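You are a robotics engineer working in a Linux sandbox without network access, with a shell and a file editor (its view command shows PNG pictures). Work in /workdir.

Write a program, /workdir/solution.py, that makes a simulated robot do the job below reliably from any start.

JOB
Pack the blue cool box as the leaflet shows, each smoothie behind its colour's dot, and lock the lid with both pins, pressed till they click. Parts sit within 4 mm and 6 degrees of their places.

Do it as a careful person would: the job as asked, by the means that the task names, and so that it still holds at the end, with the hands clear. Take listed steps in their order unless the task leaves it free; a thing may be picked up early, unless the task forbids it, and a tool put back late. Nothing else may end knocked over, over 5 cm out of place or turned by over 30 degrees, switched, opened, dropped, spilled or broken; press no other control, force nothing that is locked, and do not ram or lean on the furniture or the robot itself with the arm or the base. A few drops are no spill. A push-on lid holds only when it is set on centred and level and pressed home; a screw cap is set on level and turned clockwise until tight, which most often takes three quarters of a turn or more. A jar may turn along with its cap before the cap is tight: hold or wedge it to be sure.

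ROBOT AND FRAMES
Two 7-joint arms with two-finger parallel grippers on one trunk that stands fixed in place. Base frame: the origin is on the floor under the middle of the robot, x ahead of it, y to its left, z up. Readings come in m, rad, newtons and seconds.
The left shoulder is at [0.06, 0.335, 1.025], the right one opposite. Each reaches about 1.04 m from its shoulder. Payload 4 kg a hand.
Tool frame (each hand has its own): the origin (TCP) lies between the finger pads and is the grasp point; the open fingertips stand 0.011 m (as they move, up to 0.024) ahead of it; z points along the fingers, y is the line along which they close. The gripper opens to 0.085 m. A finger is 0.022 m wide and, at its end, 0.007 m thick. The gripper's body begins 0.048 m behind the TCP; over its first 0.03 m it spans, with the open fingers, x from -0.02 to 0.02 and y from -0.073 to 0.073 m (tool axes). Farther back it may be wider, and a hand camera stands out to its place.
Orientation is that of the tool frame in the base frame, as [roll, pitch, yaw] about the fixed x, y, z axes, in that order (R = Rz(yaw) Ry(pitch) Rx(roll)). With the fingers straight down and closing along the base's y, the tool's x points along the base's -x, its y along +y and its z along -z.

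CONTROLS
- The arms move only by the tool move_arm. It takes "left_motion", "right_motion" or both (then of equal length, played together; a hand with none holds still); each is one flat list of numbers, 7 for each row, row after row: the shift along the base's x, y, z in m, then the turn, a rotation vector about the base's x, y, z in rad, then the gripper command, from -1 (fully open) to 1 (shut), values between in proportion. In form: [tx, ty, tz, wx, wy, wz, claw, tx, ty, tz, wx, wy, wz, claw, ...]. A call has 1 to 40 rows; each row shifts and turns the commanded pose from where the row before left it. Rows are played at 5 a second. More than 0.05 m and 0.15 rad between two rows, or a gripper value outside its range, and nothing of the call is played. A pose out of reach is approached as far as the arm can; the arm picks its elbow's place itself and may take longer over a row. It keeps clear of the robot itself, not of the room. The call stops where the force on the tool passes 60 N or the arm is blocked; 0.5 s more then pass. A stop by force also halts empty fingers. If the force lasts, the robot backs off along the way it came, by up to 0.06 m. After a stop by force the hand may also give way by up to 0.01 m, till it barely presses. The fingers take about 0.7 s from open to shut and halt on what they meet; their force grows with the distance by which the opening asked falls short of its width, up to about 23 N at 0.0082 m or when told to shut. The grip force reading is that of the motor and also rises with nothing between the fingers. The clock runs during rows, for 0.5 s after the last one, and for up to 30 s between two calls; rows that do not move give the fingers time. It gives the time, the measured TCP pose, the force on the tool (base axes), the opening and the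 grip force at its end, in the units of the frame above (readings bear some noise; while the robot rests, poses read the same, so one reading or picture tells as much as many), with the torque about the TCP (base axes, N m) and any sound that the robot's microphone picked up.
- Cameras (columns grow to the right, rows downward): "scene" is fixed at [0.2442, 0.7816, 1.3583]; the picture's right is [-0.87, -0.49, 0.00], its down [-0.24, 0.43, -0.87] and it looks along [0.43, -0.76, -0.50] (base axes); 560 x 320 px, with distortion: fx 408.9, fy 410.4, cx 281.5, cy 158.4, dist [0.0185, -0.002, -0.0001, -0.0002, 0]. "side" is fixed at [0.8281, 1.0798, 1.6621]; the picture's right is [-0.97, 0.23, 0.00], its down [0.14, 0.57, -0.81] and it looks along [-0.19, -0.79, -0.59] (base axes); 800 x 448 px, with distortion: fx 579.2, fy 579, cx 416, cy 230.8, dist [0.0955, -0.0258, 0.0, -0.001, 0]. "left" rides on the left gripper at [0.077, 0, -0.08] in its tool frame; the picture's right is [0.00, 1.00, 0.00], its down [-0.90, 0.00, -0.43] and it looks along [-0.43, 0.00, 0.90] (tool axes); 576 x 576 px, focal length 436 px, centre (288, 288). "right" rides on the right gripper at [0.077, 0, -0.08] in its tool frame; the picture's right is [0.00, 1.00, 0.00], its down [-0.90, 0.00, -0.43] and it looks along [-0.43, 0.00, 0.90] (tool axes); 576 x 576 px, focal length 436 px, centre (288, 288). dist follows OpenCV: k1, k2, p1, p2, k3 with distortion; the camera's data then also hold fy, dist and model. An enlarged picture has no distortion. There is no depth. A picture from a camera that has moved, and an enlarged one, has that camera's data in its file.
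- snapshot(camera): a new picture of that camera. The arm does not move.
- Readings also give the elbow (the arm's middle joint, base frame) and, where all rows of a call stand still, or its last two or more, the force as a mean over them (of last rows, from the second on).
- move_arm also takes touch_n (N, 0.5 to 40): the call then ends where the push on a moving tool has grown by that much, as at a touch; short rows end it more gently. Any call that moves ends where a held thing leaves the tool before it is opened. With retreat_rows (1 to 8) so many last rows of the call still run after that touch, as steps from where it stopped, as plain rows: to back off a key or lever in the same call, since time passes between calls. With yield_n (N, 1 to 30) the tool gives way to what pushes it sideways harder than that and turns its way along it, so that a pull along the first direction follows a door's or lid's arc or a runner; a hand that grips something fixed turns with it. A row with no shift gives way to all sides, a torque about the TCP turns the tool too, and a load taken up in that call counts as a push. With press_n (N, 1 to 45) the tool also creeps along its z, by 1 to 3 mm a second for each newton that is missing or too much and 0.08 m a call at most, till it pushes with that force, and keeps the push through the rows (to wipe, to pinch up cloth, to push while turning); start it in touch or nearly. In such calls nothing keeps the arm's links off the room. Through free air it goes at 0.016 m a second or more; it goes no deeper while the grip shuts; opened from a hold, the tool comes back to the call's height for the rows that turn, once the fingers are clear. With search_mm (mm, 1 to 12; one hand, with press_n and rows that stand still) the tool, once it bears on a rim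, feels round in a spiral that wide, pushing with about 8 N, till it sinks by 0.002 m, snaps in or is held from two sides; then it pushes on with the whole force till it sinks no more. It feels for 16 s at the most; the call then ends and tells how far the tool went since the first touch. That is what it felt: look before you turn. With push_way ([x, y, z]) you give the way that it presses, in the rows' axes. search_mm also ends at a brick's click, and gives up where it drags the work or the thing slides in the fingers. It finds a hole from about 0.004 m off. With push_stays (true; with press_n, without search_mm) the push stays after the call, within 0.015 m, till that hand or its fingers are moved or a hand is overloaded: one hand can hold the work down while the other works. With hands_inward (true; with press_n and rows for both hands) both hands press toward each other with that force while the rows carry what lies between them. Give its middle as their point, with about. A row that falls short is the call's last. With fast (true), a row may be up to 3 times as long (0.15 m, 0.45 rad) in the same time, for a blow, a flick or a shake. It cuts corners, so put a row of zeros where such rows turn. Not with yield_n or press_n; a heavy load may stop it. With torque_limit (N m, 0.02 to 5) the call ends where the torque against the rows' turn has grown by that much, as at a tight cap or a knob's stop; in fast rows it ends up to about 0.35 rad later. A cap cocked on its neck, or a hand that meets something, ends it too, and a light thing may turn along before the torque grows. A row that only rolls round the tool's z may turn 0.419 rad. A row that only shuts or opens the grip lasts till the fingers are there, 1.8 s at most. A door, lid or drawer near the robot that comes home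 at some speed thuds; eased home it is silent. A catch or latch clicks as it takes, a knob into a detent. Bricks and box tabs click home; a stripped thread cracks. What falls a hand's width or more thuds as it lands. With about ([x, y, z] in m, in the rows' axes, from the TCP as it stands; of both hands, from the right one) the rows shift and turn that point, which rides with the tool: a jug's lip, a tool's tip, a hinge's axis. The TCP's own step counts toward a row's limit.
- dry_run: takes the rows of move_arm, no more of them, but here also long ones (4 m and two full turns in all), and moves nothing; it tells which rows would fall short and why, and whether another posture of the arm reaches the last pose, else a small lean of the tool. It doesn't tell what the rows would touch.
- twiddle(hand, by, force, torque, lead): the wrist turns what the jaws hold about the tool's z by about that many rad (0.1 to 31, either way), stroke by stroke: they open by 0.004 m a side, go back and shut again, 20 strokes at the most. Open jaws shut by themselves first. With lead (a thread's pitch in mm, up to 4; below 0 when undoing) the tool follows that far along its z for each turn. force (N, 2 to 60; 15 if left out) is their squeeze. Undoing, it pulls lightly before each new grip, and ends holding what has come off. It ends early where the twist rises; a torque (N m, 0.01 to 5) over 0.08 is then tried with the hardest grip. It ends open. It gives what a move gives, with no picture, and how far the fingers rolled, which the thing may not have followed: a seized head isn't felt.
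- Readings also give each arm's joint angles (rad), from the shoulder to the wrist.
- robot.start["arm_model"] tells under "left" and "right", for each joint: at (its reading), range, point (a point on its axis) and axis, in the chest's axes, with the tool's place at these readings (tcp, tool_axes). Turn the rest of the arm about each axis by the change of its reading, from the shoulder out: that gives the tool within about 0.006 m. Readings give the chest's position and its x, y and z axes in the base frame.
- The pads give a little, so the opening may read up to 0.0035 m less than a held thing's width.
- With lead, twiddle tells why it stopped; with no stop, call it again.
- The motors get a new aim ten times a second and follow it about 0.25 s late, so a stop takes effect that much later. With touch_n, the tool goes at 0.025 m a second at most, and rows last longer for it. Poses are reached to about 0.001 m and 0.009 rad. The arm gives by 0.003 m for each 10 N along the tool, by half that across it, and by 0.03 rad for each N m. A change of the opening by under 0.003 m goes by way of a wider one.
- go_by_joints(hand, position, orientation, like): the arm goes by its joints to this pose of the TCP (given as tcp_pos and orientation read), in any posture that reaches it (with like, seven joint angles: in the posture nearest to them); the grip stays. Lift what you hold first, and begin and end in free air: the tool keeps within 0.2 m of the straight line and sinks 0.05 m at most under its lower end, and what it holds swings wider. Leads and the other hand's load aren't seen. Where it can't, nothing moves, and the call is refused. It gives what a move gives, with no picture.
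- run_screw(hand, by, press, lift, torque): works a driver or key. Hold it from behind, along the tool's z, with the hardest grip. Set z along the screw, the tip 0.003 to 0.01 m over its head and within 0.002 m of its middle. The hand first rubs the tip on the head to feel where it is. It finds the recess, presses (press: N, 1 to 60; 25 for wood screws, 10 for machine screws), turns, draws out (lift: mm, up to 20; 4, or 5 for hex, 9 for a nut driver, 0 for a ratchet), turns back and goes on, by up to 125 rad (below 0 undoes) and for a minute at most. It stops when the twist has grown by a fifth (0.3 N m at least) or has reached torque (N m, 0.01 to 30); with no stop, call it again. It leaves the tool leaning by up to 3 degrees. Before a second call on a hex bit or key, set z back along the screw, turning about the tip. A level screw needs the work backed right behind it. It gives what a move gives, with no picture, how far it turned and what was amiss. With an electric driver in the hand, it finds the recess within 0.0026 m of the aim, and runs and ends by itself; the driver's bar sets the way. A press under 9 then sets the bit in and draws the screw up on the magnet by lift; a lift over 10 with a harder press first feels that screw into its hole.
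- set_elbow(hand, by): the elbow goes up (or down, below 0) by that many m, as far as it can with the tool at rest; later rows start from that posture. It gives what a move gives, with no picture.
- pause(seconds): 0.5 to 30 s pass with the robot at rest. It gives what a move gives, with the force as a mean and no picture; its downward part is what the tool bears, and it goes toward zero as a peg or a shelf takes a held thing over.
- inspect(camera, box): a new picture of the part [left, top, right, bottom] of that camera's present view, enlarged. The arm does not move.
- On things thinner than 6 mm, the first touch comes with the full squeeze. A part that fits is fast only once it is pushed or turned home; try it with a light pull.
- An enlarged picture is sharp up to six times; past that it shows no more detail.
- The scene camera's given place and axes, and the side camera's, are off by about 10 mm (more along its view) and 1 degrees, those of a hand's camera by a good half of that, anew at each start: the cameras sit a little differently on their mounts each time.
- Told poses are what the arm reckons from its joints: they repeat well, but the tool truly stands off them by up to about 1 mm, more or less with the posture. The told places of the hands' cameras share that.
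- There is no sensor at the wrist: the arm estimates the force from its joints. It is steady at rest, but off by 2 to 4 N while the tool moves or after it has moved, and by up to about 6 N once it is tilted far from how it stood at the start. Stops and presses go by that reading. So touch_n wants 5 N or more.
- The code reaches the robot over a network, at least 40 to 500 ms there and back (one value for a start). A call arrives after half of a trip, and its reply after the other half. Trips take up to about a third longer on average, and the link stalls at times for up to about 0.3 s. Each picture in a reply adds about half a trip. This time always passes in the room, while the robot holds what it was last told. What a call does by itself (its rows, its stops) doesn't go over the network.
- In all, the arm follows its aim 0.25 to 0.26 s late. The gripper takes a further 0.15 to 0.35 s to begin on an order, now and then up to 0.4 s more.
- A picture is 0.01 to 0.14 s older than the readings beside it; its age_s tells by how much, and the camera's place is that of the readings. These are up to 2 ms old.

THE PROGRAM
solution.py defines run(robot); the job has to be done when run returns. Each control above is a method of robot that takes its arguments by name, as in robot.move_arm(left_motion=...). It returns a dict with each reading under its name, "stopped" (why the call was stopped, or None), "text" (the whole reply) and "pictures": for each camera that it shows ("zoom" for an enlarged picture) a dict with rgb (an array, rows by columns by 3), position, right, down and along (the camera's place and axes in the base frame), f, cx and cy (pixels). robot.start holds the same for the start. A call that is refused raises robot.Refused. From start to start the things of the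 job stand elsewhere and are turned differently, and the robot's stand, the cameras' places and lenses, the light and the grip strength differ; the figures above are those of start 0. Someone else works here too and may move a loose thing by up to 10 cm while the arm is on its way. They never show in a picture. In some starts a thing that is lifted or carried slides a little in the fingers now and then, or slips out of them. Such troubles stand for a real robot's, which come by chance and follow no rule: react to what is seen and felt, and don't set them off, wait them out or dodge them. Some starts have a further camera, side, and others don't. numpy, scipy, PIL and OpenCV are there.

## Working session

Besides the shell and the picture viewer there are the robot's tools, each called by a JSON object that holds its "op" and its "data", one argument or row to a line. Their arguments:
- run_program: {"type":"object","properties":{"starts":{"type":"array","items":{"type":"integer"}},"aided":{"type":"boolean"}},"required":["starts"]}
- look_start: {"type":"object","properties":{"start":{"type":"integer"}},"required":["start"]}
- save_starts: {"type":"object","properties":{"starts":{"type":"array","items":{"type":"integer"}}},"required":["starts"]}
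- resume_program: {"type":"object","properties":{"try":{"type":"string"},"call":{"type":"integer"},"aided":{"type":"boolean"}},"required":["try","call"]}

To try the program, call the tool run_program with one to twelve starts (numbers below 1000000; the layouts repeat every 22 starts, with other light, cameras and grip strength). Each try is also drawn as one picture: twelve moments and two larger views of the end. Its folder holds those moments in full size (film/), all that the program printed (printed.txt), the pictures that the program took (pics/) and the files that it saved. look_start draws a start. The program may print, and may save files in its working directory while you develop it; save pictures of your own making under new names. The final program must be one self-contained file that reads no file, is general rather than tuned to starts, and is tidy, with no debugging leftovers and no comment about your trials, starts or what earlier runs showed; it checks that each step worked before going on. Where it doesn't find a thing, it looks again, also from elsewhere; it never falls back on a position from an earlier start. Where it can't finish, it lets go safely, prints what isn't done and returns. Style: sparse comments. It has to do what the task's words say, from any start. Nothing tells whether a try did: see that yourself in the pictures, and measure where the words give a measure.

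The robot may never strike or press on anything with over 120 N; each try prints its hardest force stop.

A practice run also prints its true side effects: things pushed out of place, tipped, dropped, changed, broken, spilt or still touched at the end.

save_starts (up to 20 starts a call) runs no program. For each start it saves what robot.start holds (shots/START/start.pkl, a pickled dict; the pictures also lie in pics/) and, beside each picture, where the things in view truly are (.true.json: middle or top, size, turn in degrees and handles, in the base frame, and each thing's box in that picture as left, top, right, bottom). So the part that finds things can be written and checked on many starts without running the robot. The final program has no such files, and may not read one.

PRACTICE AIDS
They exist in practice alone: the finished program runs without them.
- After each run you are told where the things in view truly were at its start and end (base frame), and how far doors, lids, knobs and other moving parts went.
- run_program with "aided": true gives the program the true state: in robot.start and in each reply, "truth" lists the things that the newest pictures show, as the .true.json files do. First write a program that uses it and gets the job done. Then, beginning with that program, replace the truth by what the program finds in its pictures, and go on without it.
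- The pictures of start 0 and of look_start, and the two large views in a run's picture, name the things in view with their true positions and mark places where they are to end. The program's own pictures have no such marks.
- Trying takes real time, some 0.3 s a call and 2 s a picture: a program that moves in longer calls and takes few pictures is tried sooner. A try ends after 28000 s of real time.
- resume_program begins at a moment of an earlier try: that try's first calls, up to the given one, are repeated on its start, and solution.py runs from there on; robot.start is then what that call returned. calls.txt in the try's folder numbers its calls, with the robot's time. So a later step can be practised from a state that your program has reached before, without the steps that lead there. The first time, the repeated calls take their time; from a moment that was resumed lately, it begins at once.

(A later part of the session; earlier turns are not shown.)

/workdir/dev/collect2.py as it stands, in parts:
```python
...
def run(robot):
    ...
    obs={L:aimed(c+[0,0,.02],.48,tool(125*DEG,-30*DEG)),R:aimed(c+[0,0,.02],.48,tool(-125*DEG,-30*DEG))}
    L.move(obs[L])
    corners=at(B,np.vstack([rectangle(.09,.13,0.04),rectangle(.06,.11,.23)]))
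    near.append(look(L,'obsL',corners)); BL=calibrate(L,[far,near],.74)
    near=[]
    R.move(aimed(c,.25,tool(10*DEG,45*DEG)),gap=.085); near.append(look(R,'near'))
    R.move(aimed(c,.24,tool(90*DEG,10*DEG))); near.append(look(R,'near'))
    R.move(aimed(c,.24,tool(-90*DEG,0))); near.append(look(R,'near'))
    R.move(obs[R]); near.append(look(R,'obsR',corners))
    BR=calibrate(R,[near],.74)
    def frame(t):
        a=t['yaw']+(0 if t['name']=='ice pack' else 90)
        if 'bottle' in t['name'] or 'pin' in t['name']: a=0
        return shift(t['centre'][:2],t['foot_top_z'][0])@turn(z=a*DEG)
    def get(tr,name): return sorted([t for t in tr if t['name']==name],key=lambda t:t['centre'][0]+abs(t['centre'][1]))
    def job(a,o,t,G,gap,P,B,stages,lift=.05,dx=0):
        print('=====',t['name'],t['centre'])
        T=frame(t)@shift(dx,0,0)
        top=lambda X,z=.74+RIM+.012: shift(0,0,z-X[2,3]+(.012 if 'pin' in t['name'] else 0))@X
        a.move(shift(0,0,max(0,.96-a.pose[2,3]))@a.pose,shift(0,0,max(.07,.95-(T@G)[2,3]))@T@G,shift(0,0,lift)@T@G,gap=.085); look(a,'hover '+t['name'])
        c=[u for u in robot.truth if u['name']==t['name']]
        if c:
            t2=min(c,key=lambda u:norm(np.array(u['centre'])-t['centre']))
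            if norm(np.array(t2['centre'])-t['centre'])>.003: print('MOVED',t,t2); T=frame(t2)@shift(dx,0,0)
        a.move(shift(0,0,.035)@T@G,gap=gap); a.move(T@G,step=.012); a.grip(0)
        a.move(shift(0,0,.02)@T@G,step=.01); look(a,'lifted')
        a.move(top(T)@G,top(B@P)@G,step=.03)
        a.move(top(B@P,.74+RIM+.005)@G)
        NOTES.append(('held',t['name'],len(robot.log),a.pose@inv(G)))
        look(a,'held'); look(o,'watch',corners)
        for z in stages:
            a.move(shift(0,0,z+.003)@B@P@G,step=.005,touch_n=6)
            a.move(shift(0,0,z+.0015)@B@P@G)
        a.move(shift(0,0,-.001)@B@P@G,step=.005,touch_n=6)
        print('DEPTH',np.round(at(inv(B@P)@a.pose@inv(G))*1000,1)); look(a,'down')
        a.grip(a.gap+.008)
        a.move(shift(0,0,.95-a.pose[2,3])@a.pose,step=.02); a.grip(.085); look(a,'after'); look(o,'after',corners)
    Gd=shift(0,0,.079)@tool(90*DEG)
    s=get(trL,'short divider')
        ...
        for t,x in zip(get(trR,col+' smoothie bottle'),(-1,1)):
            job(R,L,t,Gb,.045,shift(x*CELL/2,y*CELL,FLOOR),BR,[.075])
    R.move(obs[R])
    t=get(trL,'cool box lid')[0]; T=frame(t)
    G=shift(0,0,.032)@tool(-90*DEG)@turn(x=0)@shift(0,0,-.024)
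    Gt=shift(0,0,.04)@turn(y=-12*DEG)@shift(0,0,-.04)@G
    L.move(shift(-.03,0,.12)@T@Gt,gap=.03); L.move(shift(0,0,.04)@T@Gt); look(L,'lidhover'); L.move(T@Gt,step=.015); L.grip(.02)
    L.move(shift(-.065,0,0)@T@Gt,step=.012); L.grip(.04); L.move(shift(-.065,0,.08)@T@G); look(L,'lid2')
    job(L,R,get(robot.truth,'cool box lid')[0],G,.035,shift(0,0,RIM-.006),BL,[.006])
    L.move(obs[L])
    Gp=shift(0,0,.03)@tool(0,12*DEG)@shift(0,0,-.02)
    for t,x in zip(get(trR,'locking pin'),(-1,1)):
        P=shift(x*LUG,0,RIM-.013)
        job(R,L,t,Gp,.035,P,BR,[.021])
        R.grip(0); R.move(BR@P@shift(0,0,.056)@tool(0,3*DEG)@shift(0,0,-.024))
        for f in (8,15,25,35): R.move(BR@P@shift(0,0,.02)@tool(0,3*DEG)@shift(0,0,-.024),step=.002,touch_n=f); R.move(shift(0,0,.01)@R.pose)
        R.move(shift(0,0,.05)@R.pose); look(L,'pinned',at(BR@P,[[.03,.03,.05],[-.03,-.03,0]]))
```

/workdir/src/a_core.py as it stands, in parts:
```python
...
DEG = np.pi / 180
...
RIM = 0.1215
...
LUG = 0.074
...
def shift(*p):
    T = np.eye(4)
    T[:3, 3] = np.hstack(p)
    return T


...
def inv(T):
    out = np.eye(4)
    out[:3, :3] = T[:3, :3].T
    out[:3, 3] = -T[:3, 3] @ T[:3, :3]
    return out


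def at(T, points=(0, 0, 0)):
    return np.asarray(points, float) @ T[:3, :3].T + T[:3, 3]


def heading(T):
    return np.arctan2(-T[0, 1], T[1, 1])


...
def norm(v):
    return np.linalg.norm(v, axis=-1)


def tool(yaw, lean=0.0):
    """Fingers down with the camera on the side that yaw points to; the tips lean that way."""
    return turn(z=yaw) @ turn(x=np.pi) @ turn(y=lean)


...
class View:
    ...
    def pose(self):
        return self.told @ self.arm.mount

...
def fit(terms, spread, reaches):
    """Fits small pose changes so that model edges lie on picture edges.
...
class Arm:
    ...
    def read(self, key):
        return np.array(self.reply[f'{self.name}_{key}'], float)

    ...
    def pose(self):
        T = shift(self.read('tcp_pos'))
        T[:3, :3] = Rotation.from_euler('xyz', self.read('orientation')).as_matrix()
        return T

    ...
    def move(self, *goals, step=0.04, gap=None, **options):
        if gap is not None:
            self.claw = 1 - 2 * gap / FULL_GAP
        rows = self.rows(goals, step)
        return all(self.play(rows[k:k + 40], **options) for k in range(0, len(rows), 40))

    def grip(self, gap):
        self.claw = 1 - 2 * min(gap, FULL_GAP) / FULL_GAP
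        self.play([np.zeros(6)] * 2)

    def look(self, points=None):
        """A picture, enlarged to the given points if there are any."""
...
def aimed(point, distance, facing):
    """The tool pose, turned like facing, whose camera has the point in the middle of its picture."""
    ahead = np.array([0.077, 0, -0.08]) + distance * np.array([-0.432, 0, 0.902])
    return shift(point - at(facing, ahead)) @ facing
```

```bash
cd /workdir; grep -e CAL -e ==== -e DEPTH -e MOVED -e touch -e "\['" -e Error -e line runs/006_start0/printed.txt | cut -c1-260
```

```text
CAL left [-4.08  1.56 -3.15] [ -5.9   2.4 -11.8] [810.1  -4.5 742.1] -6.15 [0.97 0.96 0.96]
CAL left [-2.83  0.33 -0.46] [-6.  -2.9  4.7] [587.1 -19.2 739.9] -0.72 [0.91 0.92 0.92]
CAL left [-3.97  0.13 -0.67] [ -7.    2.  -10.8] [587.1 -19.3 740. ] 0.2 [0.97 0.96 0.96 0.91 0.87 0.95]
CAL left [-3.73 -0.03 -0.96] [ -7.7   1.  -11. ] [587.1 -19.3 740.3] 0.19 [0.97 0.96 0.96 0.91 0.87 0.91 0.94]
CAL right [ 5.65  3.66 -2.74] [ 8.9  6.  -4. ] [587.5 -18.8 741.3] 0.25 [0.92 0.94 0.87 0.91]
===== short divider [0.592, 0.22, 0.785]
   #41 l t 89.2 [0.5936, 0.2212, 0.8594] [-3.142, 0.002, 1.588] F [0.6, 0.4, 6.4] gap 0.0228  stopped in row 2 (left hand): the held thing left the tool; the commanded pose is now the measured one ['stopped in row 2 (left hand): the held thing left the tool; t
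   #45 l t 95.0 [0.5872, -0.0456, 0.9041] [3.138, 0.003, 0.007] F [2.1, -0.5, 2.4] gap 0.0 {'touch_n': 6}  
   #47 l t 99.7 [0.5877, -0.046, 0.8263] [-3.14, -0.005, -0.002] F [1.0, 0.5, 1.7] gap 0.0 {'touch_n': 6}  
DEPTH [ 0.1  0.9 -1. ]
===== short divider [0.589, 0.356, 0.785]
   #61 l t 120.9 [0.5936, 0.3553, 0.8768] [3.133, -0.005, 1.59] F [0.2, 0.1, 2.7] gap 0.0  stopped in row 3 (left hand): the held thing left the tool; the commanded pose is now the measured one ['stopped in row 3 (left hand): the held thing left the tool; the 
   #65 l t 126.7 [0.5875, 0.0075, 0.9062] [3.138, 0.002, 0.009] F [0.8, 0.2, 2.4] gap 0.0 {'touch_n': 6}  
   #67 l t 131.5 [0.5878, 0.0076, 0.8269] [-3.14, -0.005, 0.0] F [1.1, 0.1, 1.0] gap 0.0 {'touch_n': 6}  
DEPTH [-0.5  1.2 -0.4]
===== long divider [0.546, 0.287, 0.785]
   #85 l t 154.4 [0.5867, -0.0181, 0.9055] [-3.138, 0.0, 1.576] F [1.6, -0.4, 2.0] gap 0.0028 {'touch_n': 6}  
   #87 l t 159.4 [0.5876, -0.0185, 0.8323] [-3.138, 0.0, 1.576] F [0.1, 0.8, 1.3] gap 0.0028 {'touch_n': 6} stopped in row 16 (left hand): the force on the tool changed by as much as was asked; the commanded pose now lies on the row's line, as far along as the
DEPTH [0.2 0.8 5. ]
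===== ice pack [0.643, 0.221, 0.799]
MOVED {'name': 'ice pack', 'centre': [0.643, 0.221, 0.799], 'size': [0.02, 0.101, 0.102], 'yaw': 1.0, 'tilt': 0, 'foot_top_z': [0.748, 0.85]} {'name': 'ice pack', 'centre': [0.616, 0.219, 0.792], 'size': [0.02, 0.101, 0.102], 'yaw': 1.0, 'tilt': 40, 'foot_top_
   #105 l t 181.9 [0.5874, -0.1087, 0.952] [3.141, -0.103, -1.566] F [1.0, 0.1, 1.0] gap 0.0 {'touch_n': 6}  
   #107 l t 187.0 [0.5878, -0.1084, 0.8625] [-3.138, -0.11, -1.566] F [1.2, -0.7, 1.4] gap 0.0 {'touch_n': 6}  
DEPTH [ 0.4  0.8 -2.1]
===== ice pack [0.64, 0.357, 0.799]
MOVED {'name': 'ice pack', 'centre': [0.64, 0.357, 0.799], 'size': [0.02, 0.101, 0.102], 'yaw': 1.0, 'tilt': 0, 'foot_top_z': [0.748, 0.85]} {'name': 'ice pack', 'centre': [0.61, 0.356, 0.795], 'size': [0.02, 0.101, 0.102], 'yaw': 1.0, 'tilt': 34, 'foot_top_z'
   #125 l t 209.2 [0.5861, 0.0718, 0.9519] [3.138, -0.002, -1.566] F [0.0, -0.1, 2.0] gap 0.0 {'touch_n': 6}  
   #127 l t 214.2 [0.5871, 0.0727, 0.8621] [-3.137, 0.002, -1.566] F [0.5, 0.5, 1.7] gap 0.0 {'touch_n': 6}  
DEPTH [-0.4  0.8 -1.7]
===== green smoothie bottle [0.583, -0.222, 0.799]
   #148 r t 247.5 [0.5587, 0.0337, 0.932] [3.14, -0.209, 0.005] F [-1.3, 0.7, -0.1] gap 0.0296 {'touch_n': 6}  
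   #150 r t 252.4 [0.5586, 0.0345, 0.8612] [-3.138, -0.211, 0.004] F [-0.8, -1.2, 1.3] gap 0.0296 {'touch_n': 6} stopped in row 16 (right hand): the force on the tool changed by as much as was asked; the commanded pose now lies on the row's line, as far along 
DEPTH [0.3 0.8 6.2]
===== green smoothie bottle [0.668, -0.228, 0.799]
   #168 r t 273.2 [0.6106, 0.034, 0.9325] [-3.138, -0.208, 0.0] F [-0.2, 0.3, 0.9] gap 0.0296 {'touch_n': 6}  
   #170 r t 278.0 [0.6122, 0.0349, 0.8614] [3.138, -0.213, 0.011] F [-0.9, 0.9, 1.6] gap 0.0296 {'touch_n': 6} stopped in row 16 (right hand): the force on the tool changed by as much as was asked; the commanded pose now lies on the row's line, as far along as
DEPTH [1.1 0.2 6.4]
===== yellow smoothie bottle [0.577, -0.307, 0.799]
   #188 r t 299.3 [0.5589, -0.0181, 0.9321] [3.137, -0.211, 0.004] F [-0.5, -0.1, 0.2] gap 0.0296 {'touch_n': 6}  
   #190 r t 304.2 [0.5587, -0.0187, 0.8611] [3.14, -0.216, 0.004] F [-0.4, 0.0, 1.0] gap 0.0296 {'touch_n': 6} stopped in row 16 (right hand): the force on the tool changed by as much as was asked; the commanded pose now lies on the row's line, as far along as
DEPTH [0.7 0.  6.1]
===== yellow smoothie bottle [0.662, -0.313, 0.799]
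   #208 r t 325.3 [0.6123, -0.0189, 0.9332] [-3.14, -0.213, 0.007] F [-0.7, 0.6, 0.6] gap 0.0296 {'touch_n': 6}  
   #210 r t 330.1 [0.612, -0.0192, 0.8617] [-3.14, -0.211, 0.007] F [-1.7, -0.4, 2.9] gap 0.0296 {'touch_n': 6} stopped in row 16 (right hand): the force on the tool changed by as much as was asked; the commanded pose now lies on the row's line, as far along a
DEPTH [ 0.5 -0.3  6.7]
===== purple smoothie bottle [0.572, -0.392, 0.799]
   #228 r t 352.1 [0.5592, -0.0721, 0.9329] [-3.14, -0.211, 0.01] F [-0.8, 1.2, 1.7] gap 0.0296 {'touch_n': 6}  
   #230 r t 356.9 [0.5597, -0.0717, 0.8615] [3.142, -0.206, 0.01] F [0.1, 0.0, 0.9] gap 0.0296 {'touch_n': 6} stopped in row 16 (right hand): the force on the tool changed by as much as was asked; the commanded pose now lies on the row's line, as far along as 
DEPTH [0.4 0.3 6.5]
===== purple smoothie bottle [0.656, -0.398, 0.799]
   #248 r t 378.2 [0.6119, -0.0718, 0.9319] [3.141, -0.213, 0.005] F [-0.9, 0.8, 1.8] gap 0.0296 {'touch_n': 6}  
   #250 r t 383.0 [0.6123, -0.0712, 0.8612] [-3.142, -0.213, 0.005] F [-0.1, -0.8, 1.3] gap 0.0296 {'touch_n': 6} stopped in row 16 (right hand): the force on the tool changed by as much as was asked; the commanded pose now lies on the row's line, as far along
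DEPTH [0.8 0.4 6.2]
===== cool box lid [0.713, 0.292, 0.772]
   #278 l t 422.3 [0.5875, -0.0195, 0.9195] [3.134, 0.002, -1.576] F [0.0, -0.5, 0.0] gap 0.014 {'touch_n': 6}  
   #280 l t 424.6 [0.5876, -0.0192, 0.9141] [-3.139, 0.0, -1.567] F [0.9, 0.7, 1.8] gap 0.014 {'touch_n': 6} stopped in row 3 (left hand): the force on the tool changed by as much as was asked; the commanded pose now lies on the row's line, as far along as the
DEPTH [0.7 0.1 2.3]
===== locking pin [0.766, -0.263, 0.766]
   #299 r t 453.8 [0.51, -0.0193, 0.9231] [-3.14, -0.208, 0.0] F [0.3, 0.9, 2.0] gap 0.018 {'touch_n': 6}  
   #301 r t 456.2 [0.5094, -0.0192, 0.9073] [-3.135, -0.215, 0.007] F [0.9, 0.9, -2.4] gap 0.018 {'touch_n': 6} stopped in row 5 (right hand): the force on the tool changed by as much as was asked; the commanded pose now lies on the row's line, as far along as
DEPTH [0.4 0.3 8. ]
   #310 r t 467.0 [0.5126, -0.0197, 0.9142] [3.14, -0.05, 0.003] F [-0.8, 0.9, 1.2] gap 0.0 {'touch_n': 8} stopped in row 11 (right hand): the force on the tool changed by as much as was asked; the commanded pose now lies on the row's line, as far along as the
   #312 r t 471.0 [0.512, -0.0192, 0.9098] [3.14, -0.051, 0.002] F [-0.7, -0.9, 2.3] gap 0.0 {'touch_n': 15} stopped in row 13 (right hand): the force on the tool changed by as much as was asked; the commanded pose now lies on the row's line, as far along as t
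   #314 r t 475.4 [0.5121, -0.0195, 0.9099] [3.14, -0.051, 0.003] F [-1.1, 0.1, 3.1] gap 0.0 {'touch_n': 25} stopped in row 14 (right hand): the force on the tool changed by as much as was asked; the commanded pose now lies on the row's line, as far along as t
   #316 r t 479.4 [0.5125, -0.019, 0.9093] [3.141, -0.058, 0.008] F [-8.0, -6.9, 24.7] gap 0.0 {'touch_n': 35}  
===== locking pin [0.761, -0.333, 0.766]
   #331 r t 497.1 [0.6569, -0.0182, 0.9227] [-3.14, -0.209, -0.002] F [-0.3, 0.3, 2.0] gap 0.0176 {'touch_n': 6}  
   #333 r t 499.6 [0.6571, -0.0182, 0.9059] [3.136, -0.213, 0.007] F [0.4, 0.5, -1.3] gap 0.0176 {'touch_n': 6} stopped in row 5 (right hand): the force on the tool changed by as much as was asked; the commanded pose now lies on the row's line, as far along as
DEPTH [-0.   0.   6.6]
   #342 r t 511.8 [0.6601, -0.0181, 0.9149] [3.138, -0.049, 0.0] F [-1.1, 0.9, 1.2] gap 0.0 {'touch_n': 8} stopped in row 12 (right hand): the force on the tool changed by as much as was asked; the commanded pose now lies on the row's line, as far along as the
   #344 r t 516.3 [0.6605, -0.0186, 0.9104] [-3.138, -0.061, 0.009] F [-1.9, 0.1, 0.9] gap 0.0 {'touch_n': 15} stopped in row 15 (right hand): the force on the tool changed by as much as was asked; the commanded pose now lies on the row's line, as far along as
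   #346 r t 520.4 [0.6613, -0.0188, 0.91] [-3.133, -0.054, 0.0] F [-5.5, -1.8, 20.9] gap 0.0 {'touch_n': 25}  
   #348 r t 523.8 [0.6621, -0.0186, 0.9095] [-3.14, -0.061, 0.005] F [-4.7, -2.8, 26.2] gap 0.0 {'touch_n': 35}  
```

```bash
cd /workdir && sed -n '/===== short/,/#44/p' runs/006_start0/printed.txt | head -14| cut -c1-200;  grep -E "#(5[6-9]|6[01]|7[6-9]|8[0-2]) " runs/006_start0/printed.txt | cut -c1-150; grep -E "#(87|310|312|316|342|344) " runs/006_start0/printed.txt | sed 's/stopped in row[^[]*\[/[/'; grep pic runs/006_start0/printed.txt | sed -n 14,34p | tr '\n' ';'; python3 dev/u.py 006_start0 4 0.85 14 15 19 20 21 26 27 28 29 30 31 32
```

```text
===== short divider [0.592, 0.22, 0.785]
   #34 l t 77.9 [0.5942, 0.2202, 0.8769] [3.142, 0.0, 1.587] F [0.4, 1.2, 2.2] gap 0.0852   
   #35 pic14 left hover short divider
   #36 l t 79.4 [0.593, 0.2197, 0.8627] [-3.14, 0.002, 1.587] F [-2.2, 0.9, 3.3] gap 0.0184   
   #37 l t 80.6 [0.593, 0.2194, 0.8316] [-3.137, 0.003, 1.585] F [-3.4, -0.7, 10.9] gap 0.0376   
   #38 l t 86.5 [0.594, 0.2199, 0.8281] [-3.142, 0.002, 1.586] F [-2.9, 0.2, 6.6] gap 0.0396   
   #39 l t 88.0 [0.5942, 0.2205, 0.8451] [-3.14, 0.002, 1.586] F [-0.7, -0.5, 0.6] gap 0.0308   
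   #40 pic15 left lifted
   #41 l t 89.2 [0.5936, 0.2212, 0.8594] [-3.142, 0.002, 1.588] F [0.6, 0.4, 6.4] gap 0.0228  stopped in row 2 (left hand): the held thing left the tool; the commanded pose is now the measured one ['s
   #42 l t 92.3 [0.5875, -0.0459, 0.9441] [-3.136, -0.002, -0.002] F [1.4, 1.6, 0.5] gap 0.0   
   #43 pic16 left held
   #44 pic17 right watch
===== short divider [0.589, 0.356, 0.785]
   #54 l t 109.3 [0.5915, 0.3565, 0.877] [-3.14, -0.002, 1.588] F [1.0, 1.2, 0.8] gap 0.0852   
   #56 l t 110.8 [0.5908, 0.3556, 0.8636] [3.142, 0.001, 1.586] F [0.2, -0.3, 3.7] gap 0.018   
   #57 l t 112.2 [0.5889, 0.3558, 0.8316] [-3.136, 0.004, 1.587] F [-6.5, -2.0, 13.4] gap 0.0372   
   #58 l t 118.1 [0.5901, 0.3562, 0.8278] [3.14, 0.004, 1.588] F [-2.1, -0.4, 6.0] gap 0.0396   
   #59 l t 119.6 [0.5909, 0.3565, 0.8456] [-3.14, -0.005, 1.59] F [-0.5, 1.3, 1.2] gap 0.034   
   #60 pic22 left lifted
   #61 l t 120.9 [0.5936, 0.3553, 0.8768] [3.133, -0.005, 1.59] F [0.2, 0.1, 2.7] gap 0.0  stopped in row 3 (left hand): the held thing left the tool;
   #76 l t 143.1 [0.5488, 0.2871, 0.8622] [3.138, 0.0, 1.588] F [1.3, -0.2, 1.4] gap 0.016   
   #77 l t 144.4 [0.5475, 0.2867, 0.8274] [3.14, 0.0, 1.59] F [0.7, 0.8, 1.0] gap 0.016   
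   #78 l t 145.9 [0.5461, 0.2865, 0.8273] [-3.134, 0.0, 1.59] F [-1.9, 1.0, 1.4] gap 0.0032   
   #79 l t 146.9 [0.5496, 0.2874, 0.8468] [3.14, 0.0, 1.588] F [0.1, 0.2, -0.9] gap 0.0028   
   #80 pic29 left lifted
   #81 l t 150.7 [0.5878, -0.0186, 0.952] [3.136, -0.007, 1.578] F [-0.1, 0.7, -1.3] gap 0.0028   
   #82 l t 151.6 [0.5869, -0.0201, 0.9461] [3.14, 0.009, 1.567] F [1.0, 1.0, 0.0] gap 0.0028   
   #87 l t 159.4 [0.5876, -0.0185, 0.8323] [-3.138, 0.0, 1.576] F [0.1, 0.8, 1.3] gap 0.0028 {'touch_n': 6} ["stopped in row 16 (left hand): the force on the tool changed by as much as was asked; the commanded pose now lies on the row's line, as far along as the tool got"]
   #310 r t 467.0 [0.5126, -0.0197, 0.9142] [3.14, -0.05, 0.003] F [-0.8, 0.9, 1.2] gap 0.0 {'touch_n': 8} ["stopped in row 11 (right hand): the force on the tool changed by as much as was asked; the commanded pose now lies on the row's line, as far along as the tool got"]
   #312 r t 471.0 [0.512, -0.0192, 0.9098] [3.14, -0.051, 0.002] F [-0.7, -0.9, 2.3] gap 0.0 {'touch_n': 15} ['heard: snap', "stopped in row 13 (right hand): the force on the tool changed by as much as was asked; the commanded pose now lies on the row's line, as far along as the tool got"]
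   #316 r t 479.4 [0.5125, -0.019, 0.9093] [3.141, -0.058, 0.008] F [-8.0, -6.9, 24.7] gap 0.0 {'touch_n': 35}  
   #342 r t 511.8 [0.6601, -0.0181, 0.9149] [3.138, -0.049, 0.0] F [-1.1, 0.9, 1.2] gap 0.0 {'touch_n': 8} ["stopped in row 12 (right hand): the force on the tool changed by as much as was asked; the commanded pose now lies on the row's line, as far along as the tool got"]
   #344 r t 516.3 [0.6605, -0.0186, 0.9104] [-3.138, -0.061, 0.009] F [-1.9, 0.1, 0.9] gap 0.0 {'touch_n': 15} ['heard: snap', "stopped in row 15 (right hand): the force on the tool changed by as much as was asked; the commanded pose now lies on the row's line, as far along as the tool got"]
   #33 pic13 right obsR;   #35 pic14 left hover short divider;   #40 pic15 left lifted;   #43 pic16 left held;   #44 pic17 right watch;   #48 pic18 left down;   #52 pic19 left after;   #53 pic20 right after;   #55 pic21 left hover short divider;   #60 pic22 left lifted;   #63 pic23 left held;   #64 pic24 right watch;   #68 pic25 left down;   #72 pic26 left after;   #73 pic27 right after;   #75 pic28 left hover long divider;   #80 pic29 left lifted;   #83 pic30 left held;   #84 pic31 right watch;   #88 pic32 left down;   #92 pic33 left after;
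```

View /workdir/dev/a.png

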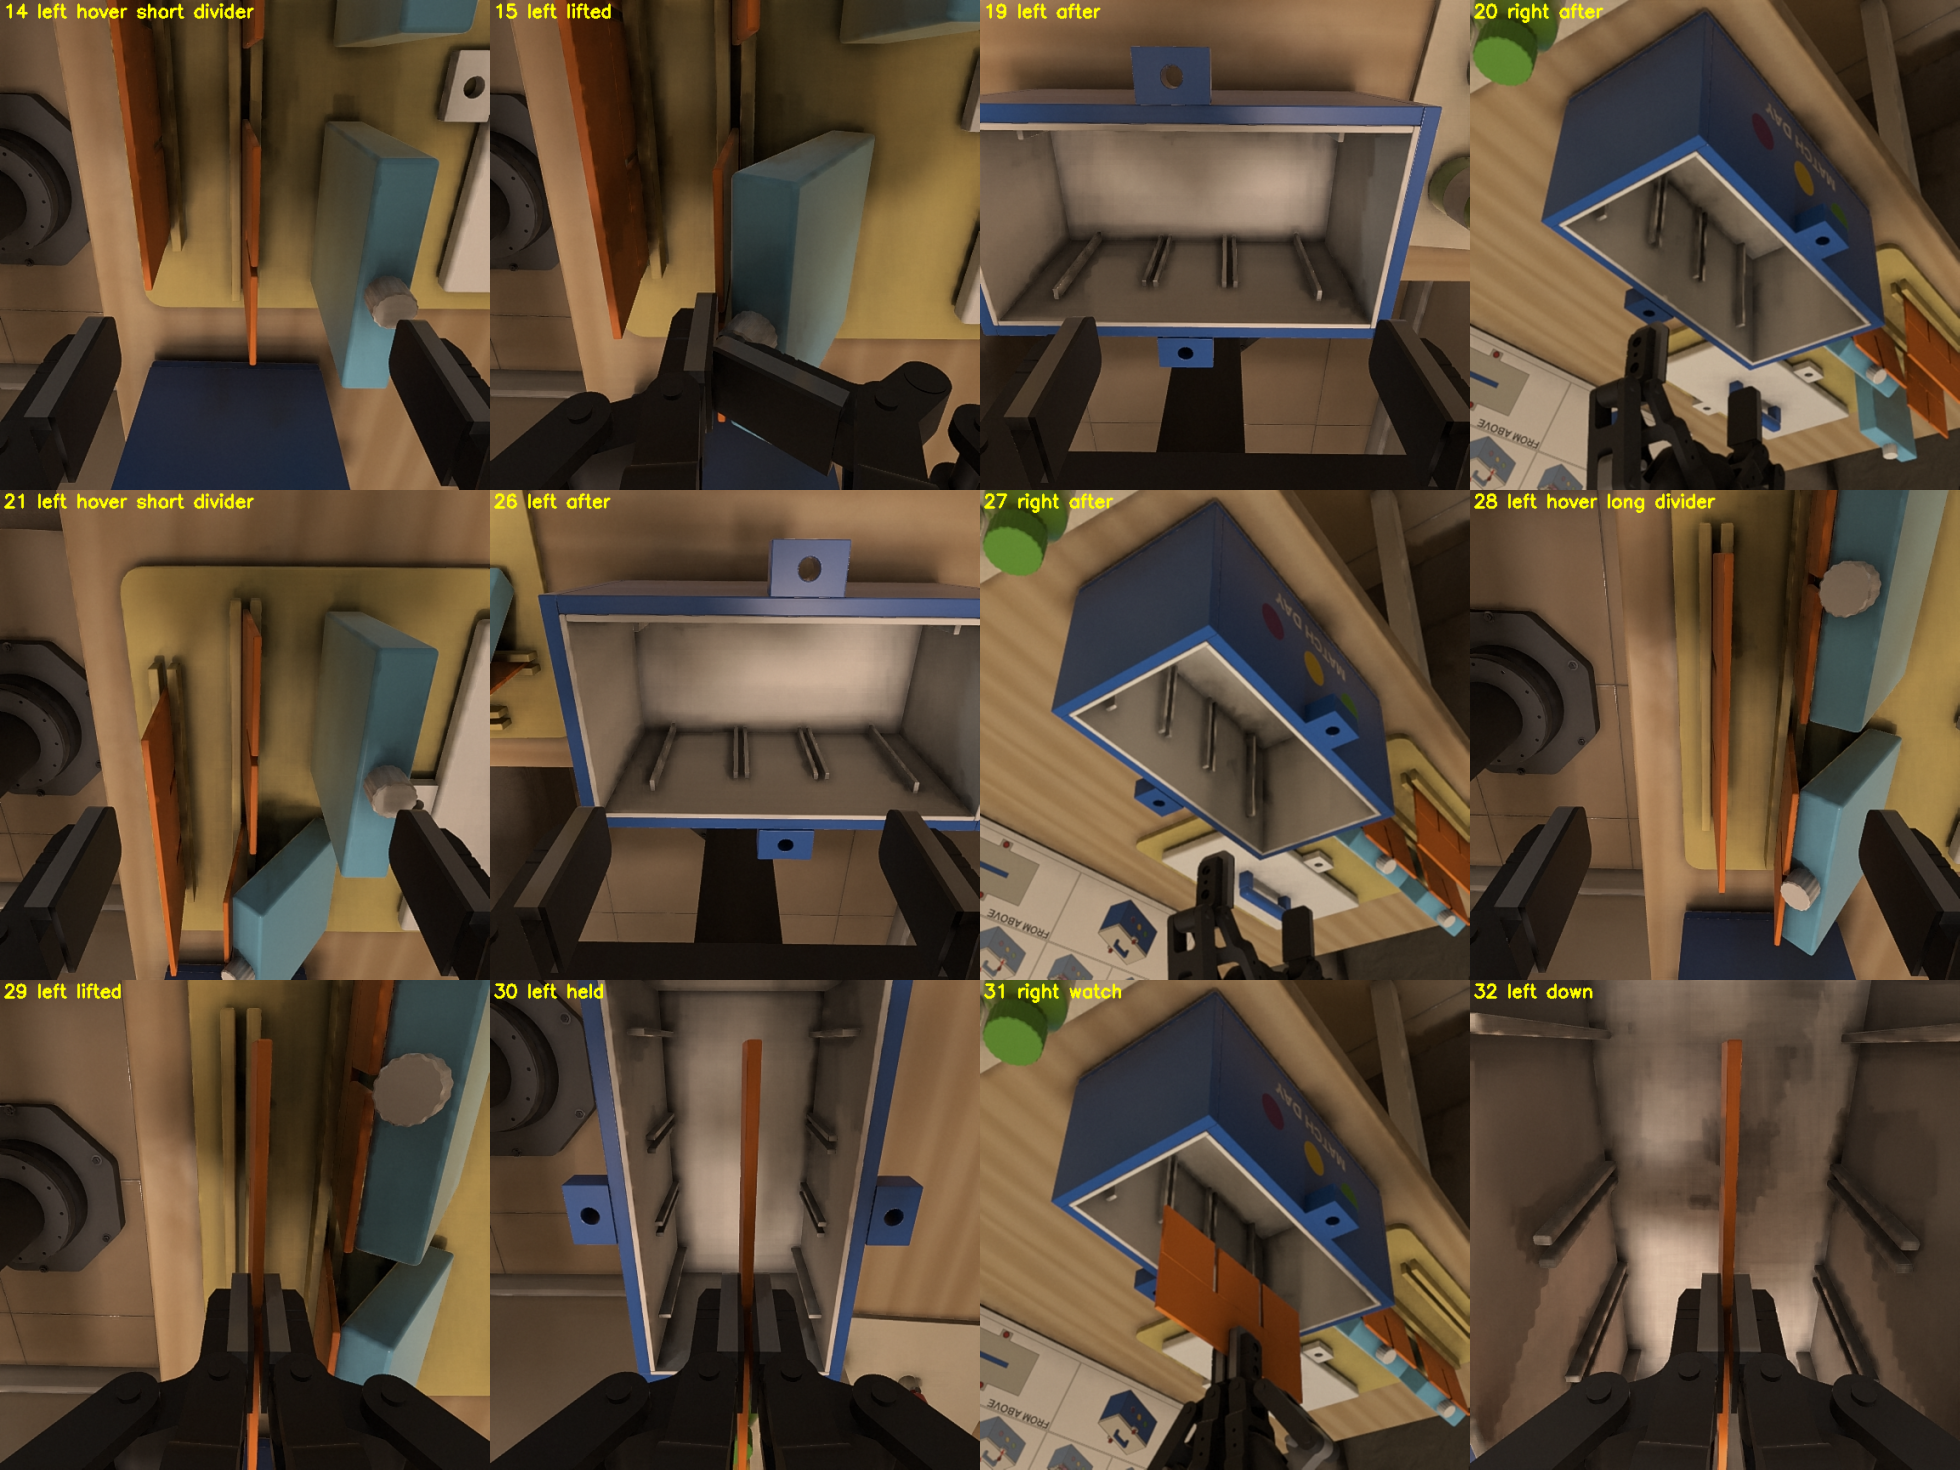

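View /workdir/runs/006_start0/film.png

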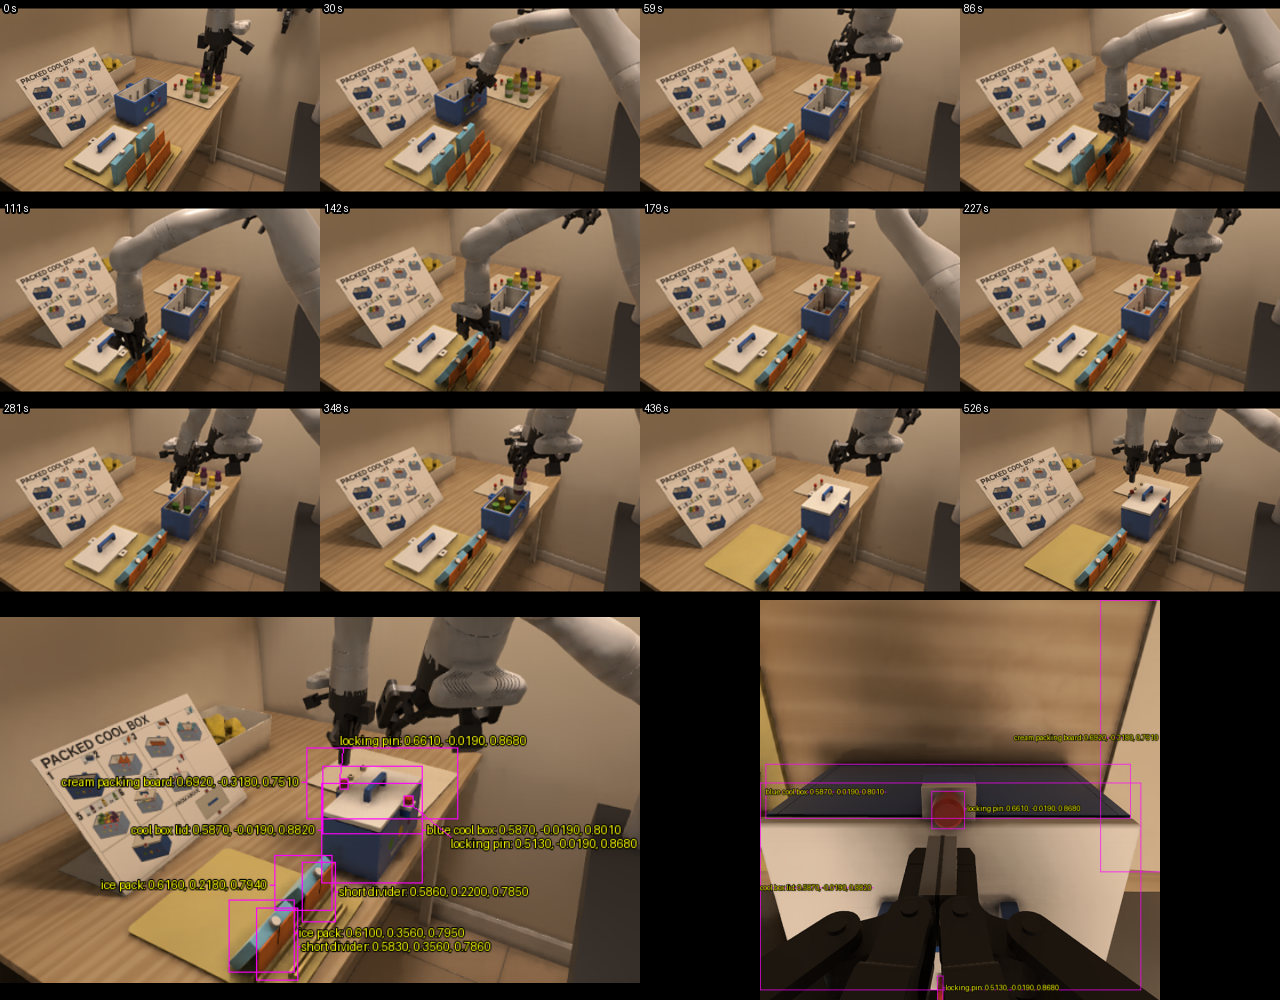

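```bash
cd /workdir && sed -i "s/print('\\\\n'\*2700+'end')/print(' '*2700+'end')/" dev/wrap.py; grep pic runs/006_start0/printed.txt | sed -n '50,200p' | awk '{print $2,$3,$4}' | tr '\n' ';'; python3 dev/u.py 006_start0 5 0.68 49 50 52 53 64 73 74 75 90 91 92 93 94 96 97 99 100 101 103 104 105 106 107 108 116
```

```text
pic49 right surveyR;pic50 right hover;pic51 right lifted;pic52 right held;pic53 left watch;pic54 right down;pic55 right after;pic56 left after;pic57 right hover;pic58 right lifted;pic59 right held;pic60 left watch;pic61 right down;pic62 right after;pic63 left after;pic64 right hover;pic65 right lifted;pic66 right held;pic67 left watch;pic68 right down;pic69 right after;pic70 left after;pic71 right hover;pic72 right lifted;pic73 right held;pic74 left watch;pic75 right down;pic76 right after;pic77 left after;pic78 right hover;pic79 right lifted;pic80 right held;pic81 left watch;pic82 right down;pic83 right after;pic84 left after;pic85 right hover;pic86 right lifted;pic87 right held;pic88 left watch;pic89 right down;pic90 right after;pic91 left after;pic92 left lidhover;pic93 left lid2;pic94 left hover;pic95 left lifted;pic96 left held;pic97 right watch;pic98 left down;pic99 left after;pic100 right after;pic101 right hover;pic102 right lifted;pic103 right held;pic104 left watch;pic105 right down;pic106 right after;pic107 left after;pic108 left pinned;pic109 right hover;pic110 right lifted;pic111 right held;pic112 left watch;pic113 right down;pic114 right after;pic115 left after;pic116 left pinned;
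```

View /workdir/dev/a.png

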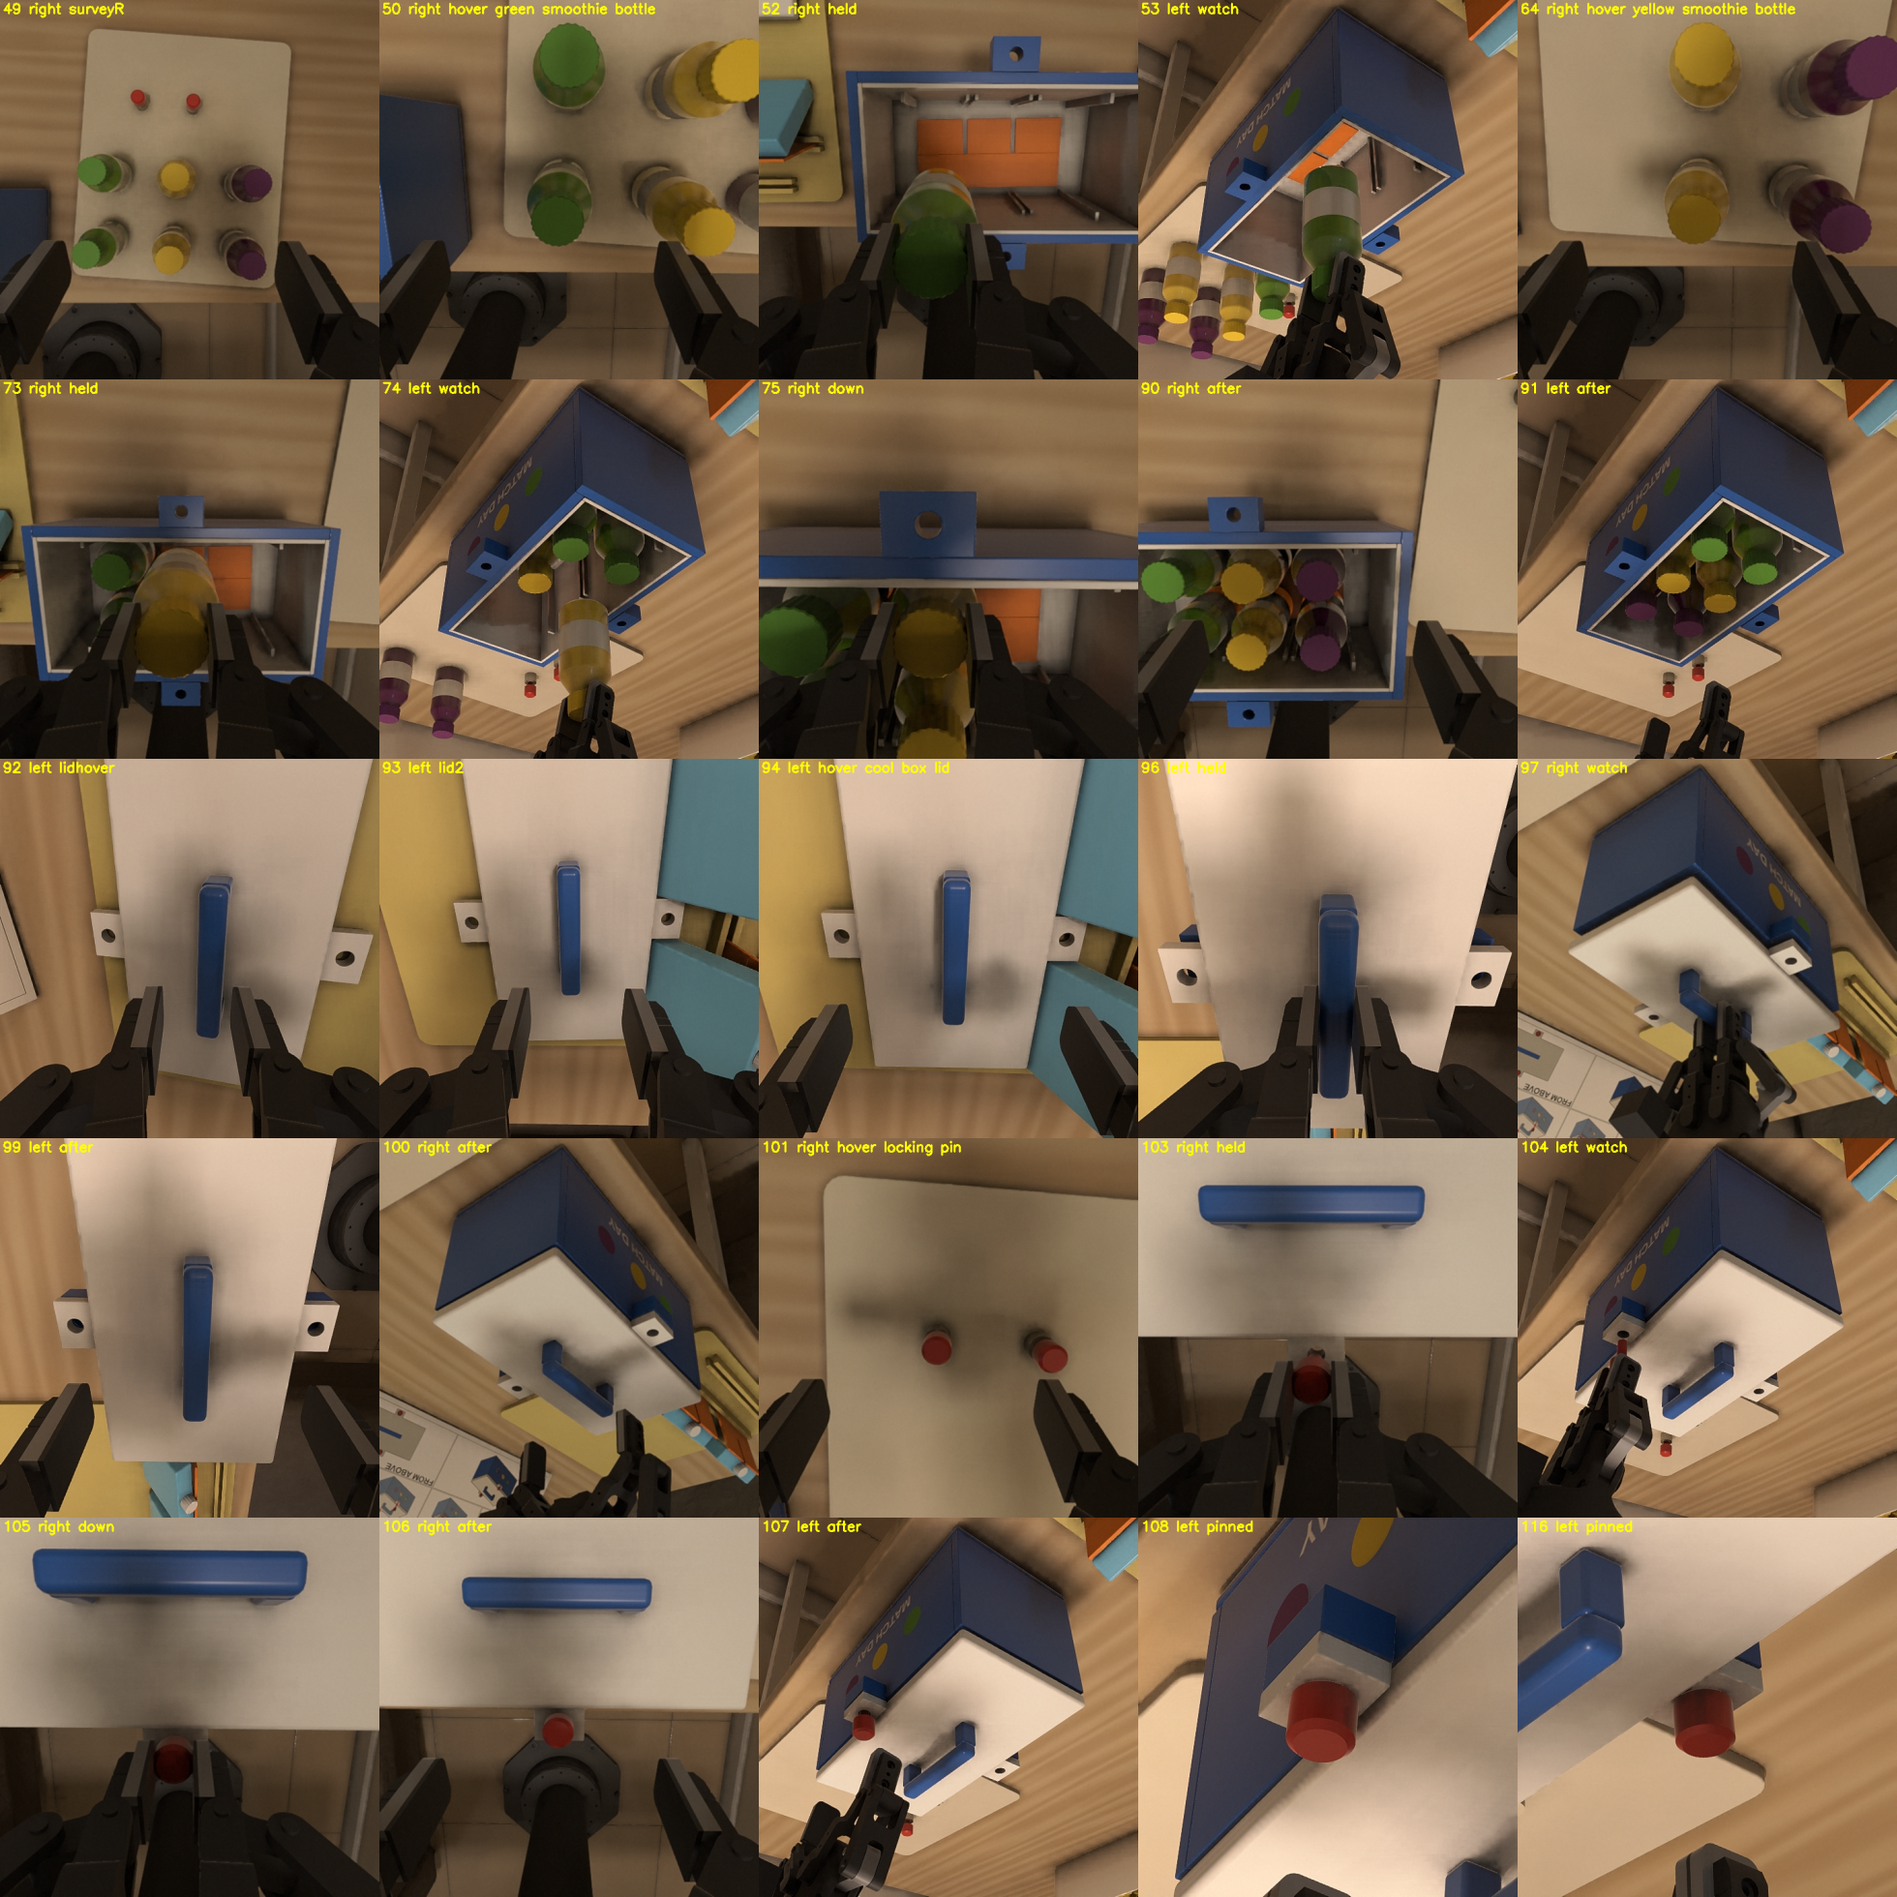

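```bash
cd /workdir && sed -i 's/^FLOOR = .*/FLOOR = 0.012/' src/a_core.py && python3 - <<'E'
s=open('dev/collect2.py').read()
s=s.replace("a.move(shift(0,0,.035)@T@G,gap=gap); a.move(T@G,step=.012); a.grip(0)","a.grip(gap); a.move(shift(0,0,lift)@T@G,T@G,step=.012); a.grip(0)")
s=s.replace("lift=.05,","lift=.06,")
s=s.replace("""        a.move(shift(0,0,.02)@T@G,step=.01); look(a,'lifted')
        a.move(top(T)@G,top(B@P)@G,step=.03)
""","""        def lost():
            if a.gap>.001 and 'left the tool' not in a.reply['text']: return False
            print('LOST',t['name']); look(a,'lost'); a.move(shift(0,0,.99-a.pose[2,3])@a.pose); a.grip(.085); look(a,'lost'); print([u for u in robot.truth if u['name']==t['name']]); look(o,'lost'); return True
        a.move(shift(0,0,.01)@T@G,shift(0,0,.02)@T@G,top(T)@G,top(B@P)@G,step=.03)
        if lost(): return
""")
s=s.replace("""        for z in stages:
            a.move(shift(0,0,z+.003)@B@P@G,step=.005,touch_n=6)
            a.move(shift(0,0,z+.0015)@B@P@G)
        a.move(shift(0,0,-.001)@B@P@G,step=.005,touch_n=6)
""","""        H=a.pose@inv(G); mid=at(H,[0,0,t['size'][2]/2])
        for u in robot.truth:
            if u['name']==t['name'] and norm(u['centre']-mid)<.04: print('INHAND',np.round((u['centre']-mid)*1000,1),u['tilt'],u['yaw'])
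            if u['name']=='blue cool box' and norm(u['centre'][:2]-at(B)[:2])>.003:
                print('BOXMOVED',u); BL[:]=frame(u); BR[:]=frame(u); a.move(top(B@P,.74+RIM+.005)@G)
        if 'lid' not in t['name'] and 'pin' not in t['name']:
            ch,sh=fit([(vh,rim_edges,lambda d:inv(vh.pose)@B@d)],[[.005,.005,.001,0,0,.03]],[.006,.003,.001])
            print('BOXFIT',np.round(at(ch[0])*1000,1),round(heading(ch[0])/DEG,2),sh)
            if sh[0]>.5: B[:]=B@ch[0]
        for z in stages:
            if not a.move(shift(0,0,z+.003)@B@P@G,step=.005,touch_n=6): break
            a.move(shift(0,0,z+.0015)@B@P@G)
        else: a.move(shift(0,0,-.003)@B@P@G,step=.005,touch_n=6)
        if lost(): return
""")
s=s.replace("look(a,'held');","vh=look(a,'held');")
s=s.replace("; look(a,'down')","")
s=s.replace("shift(0,0,RIM-.006),BL,[.006]","shift(0,0,RIM-.004),BL,[.004]").replace("shift(x*LUG,0,RIM-.013)","shift(x*LUG,0,.110)")
s=s.replace("for f in (8,15,25,35)","for f in (18,)")
s=s.replace("a.grip(.085); look(a,'after'); look(o,'after',corners)","a.grip(.085); look(a,'after')\n        if 'bottle' not in t['name']: look(o,'after',corners)")
s=s.replace("    R.move(obs[R])\n    t=get(trL,'cool box lid')[0]","    R.move(obs[R]); L.move(aimed([.70,.28,.78],.38,tool(0,27*DEG))); look(L,'surveyL'); trL=robot.truth\n    t=get(trL,'cool box lid')[0]")
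open('dev/collect2.py','w').write(s)
E
cat src/a_core.py dev/collect2.py dev/wrap.py > solution.py
```

```text
(no output)
```

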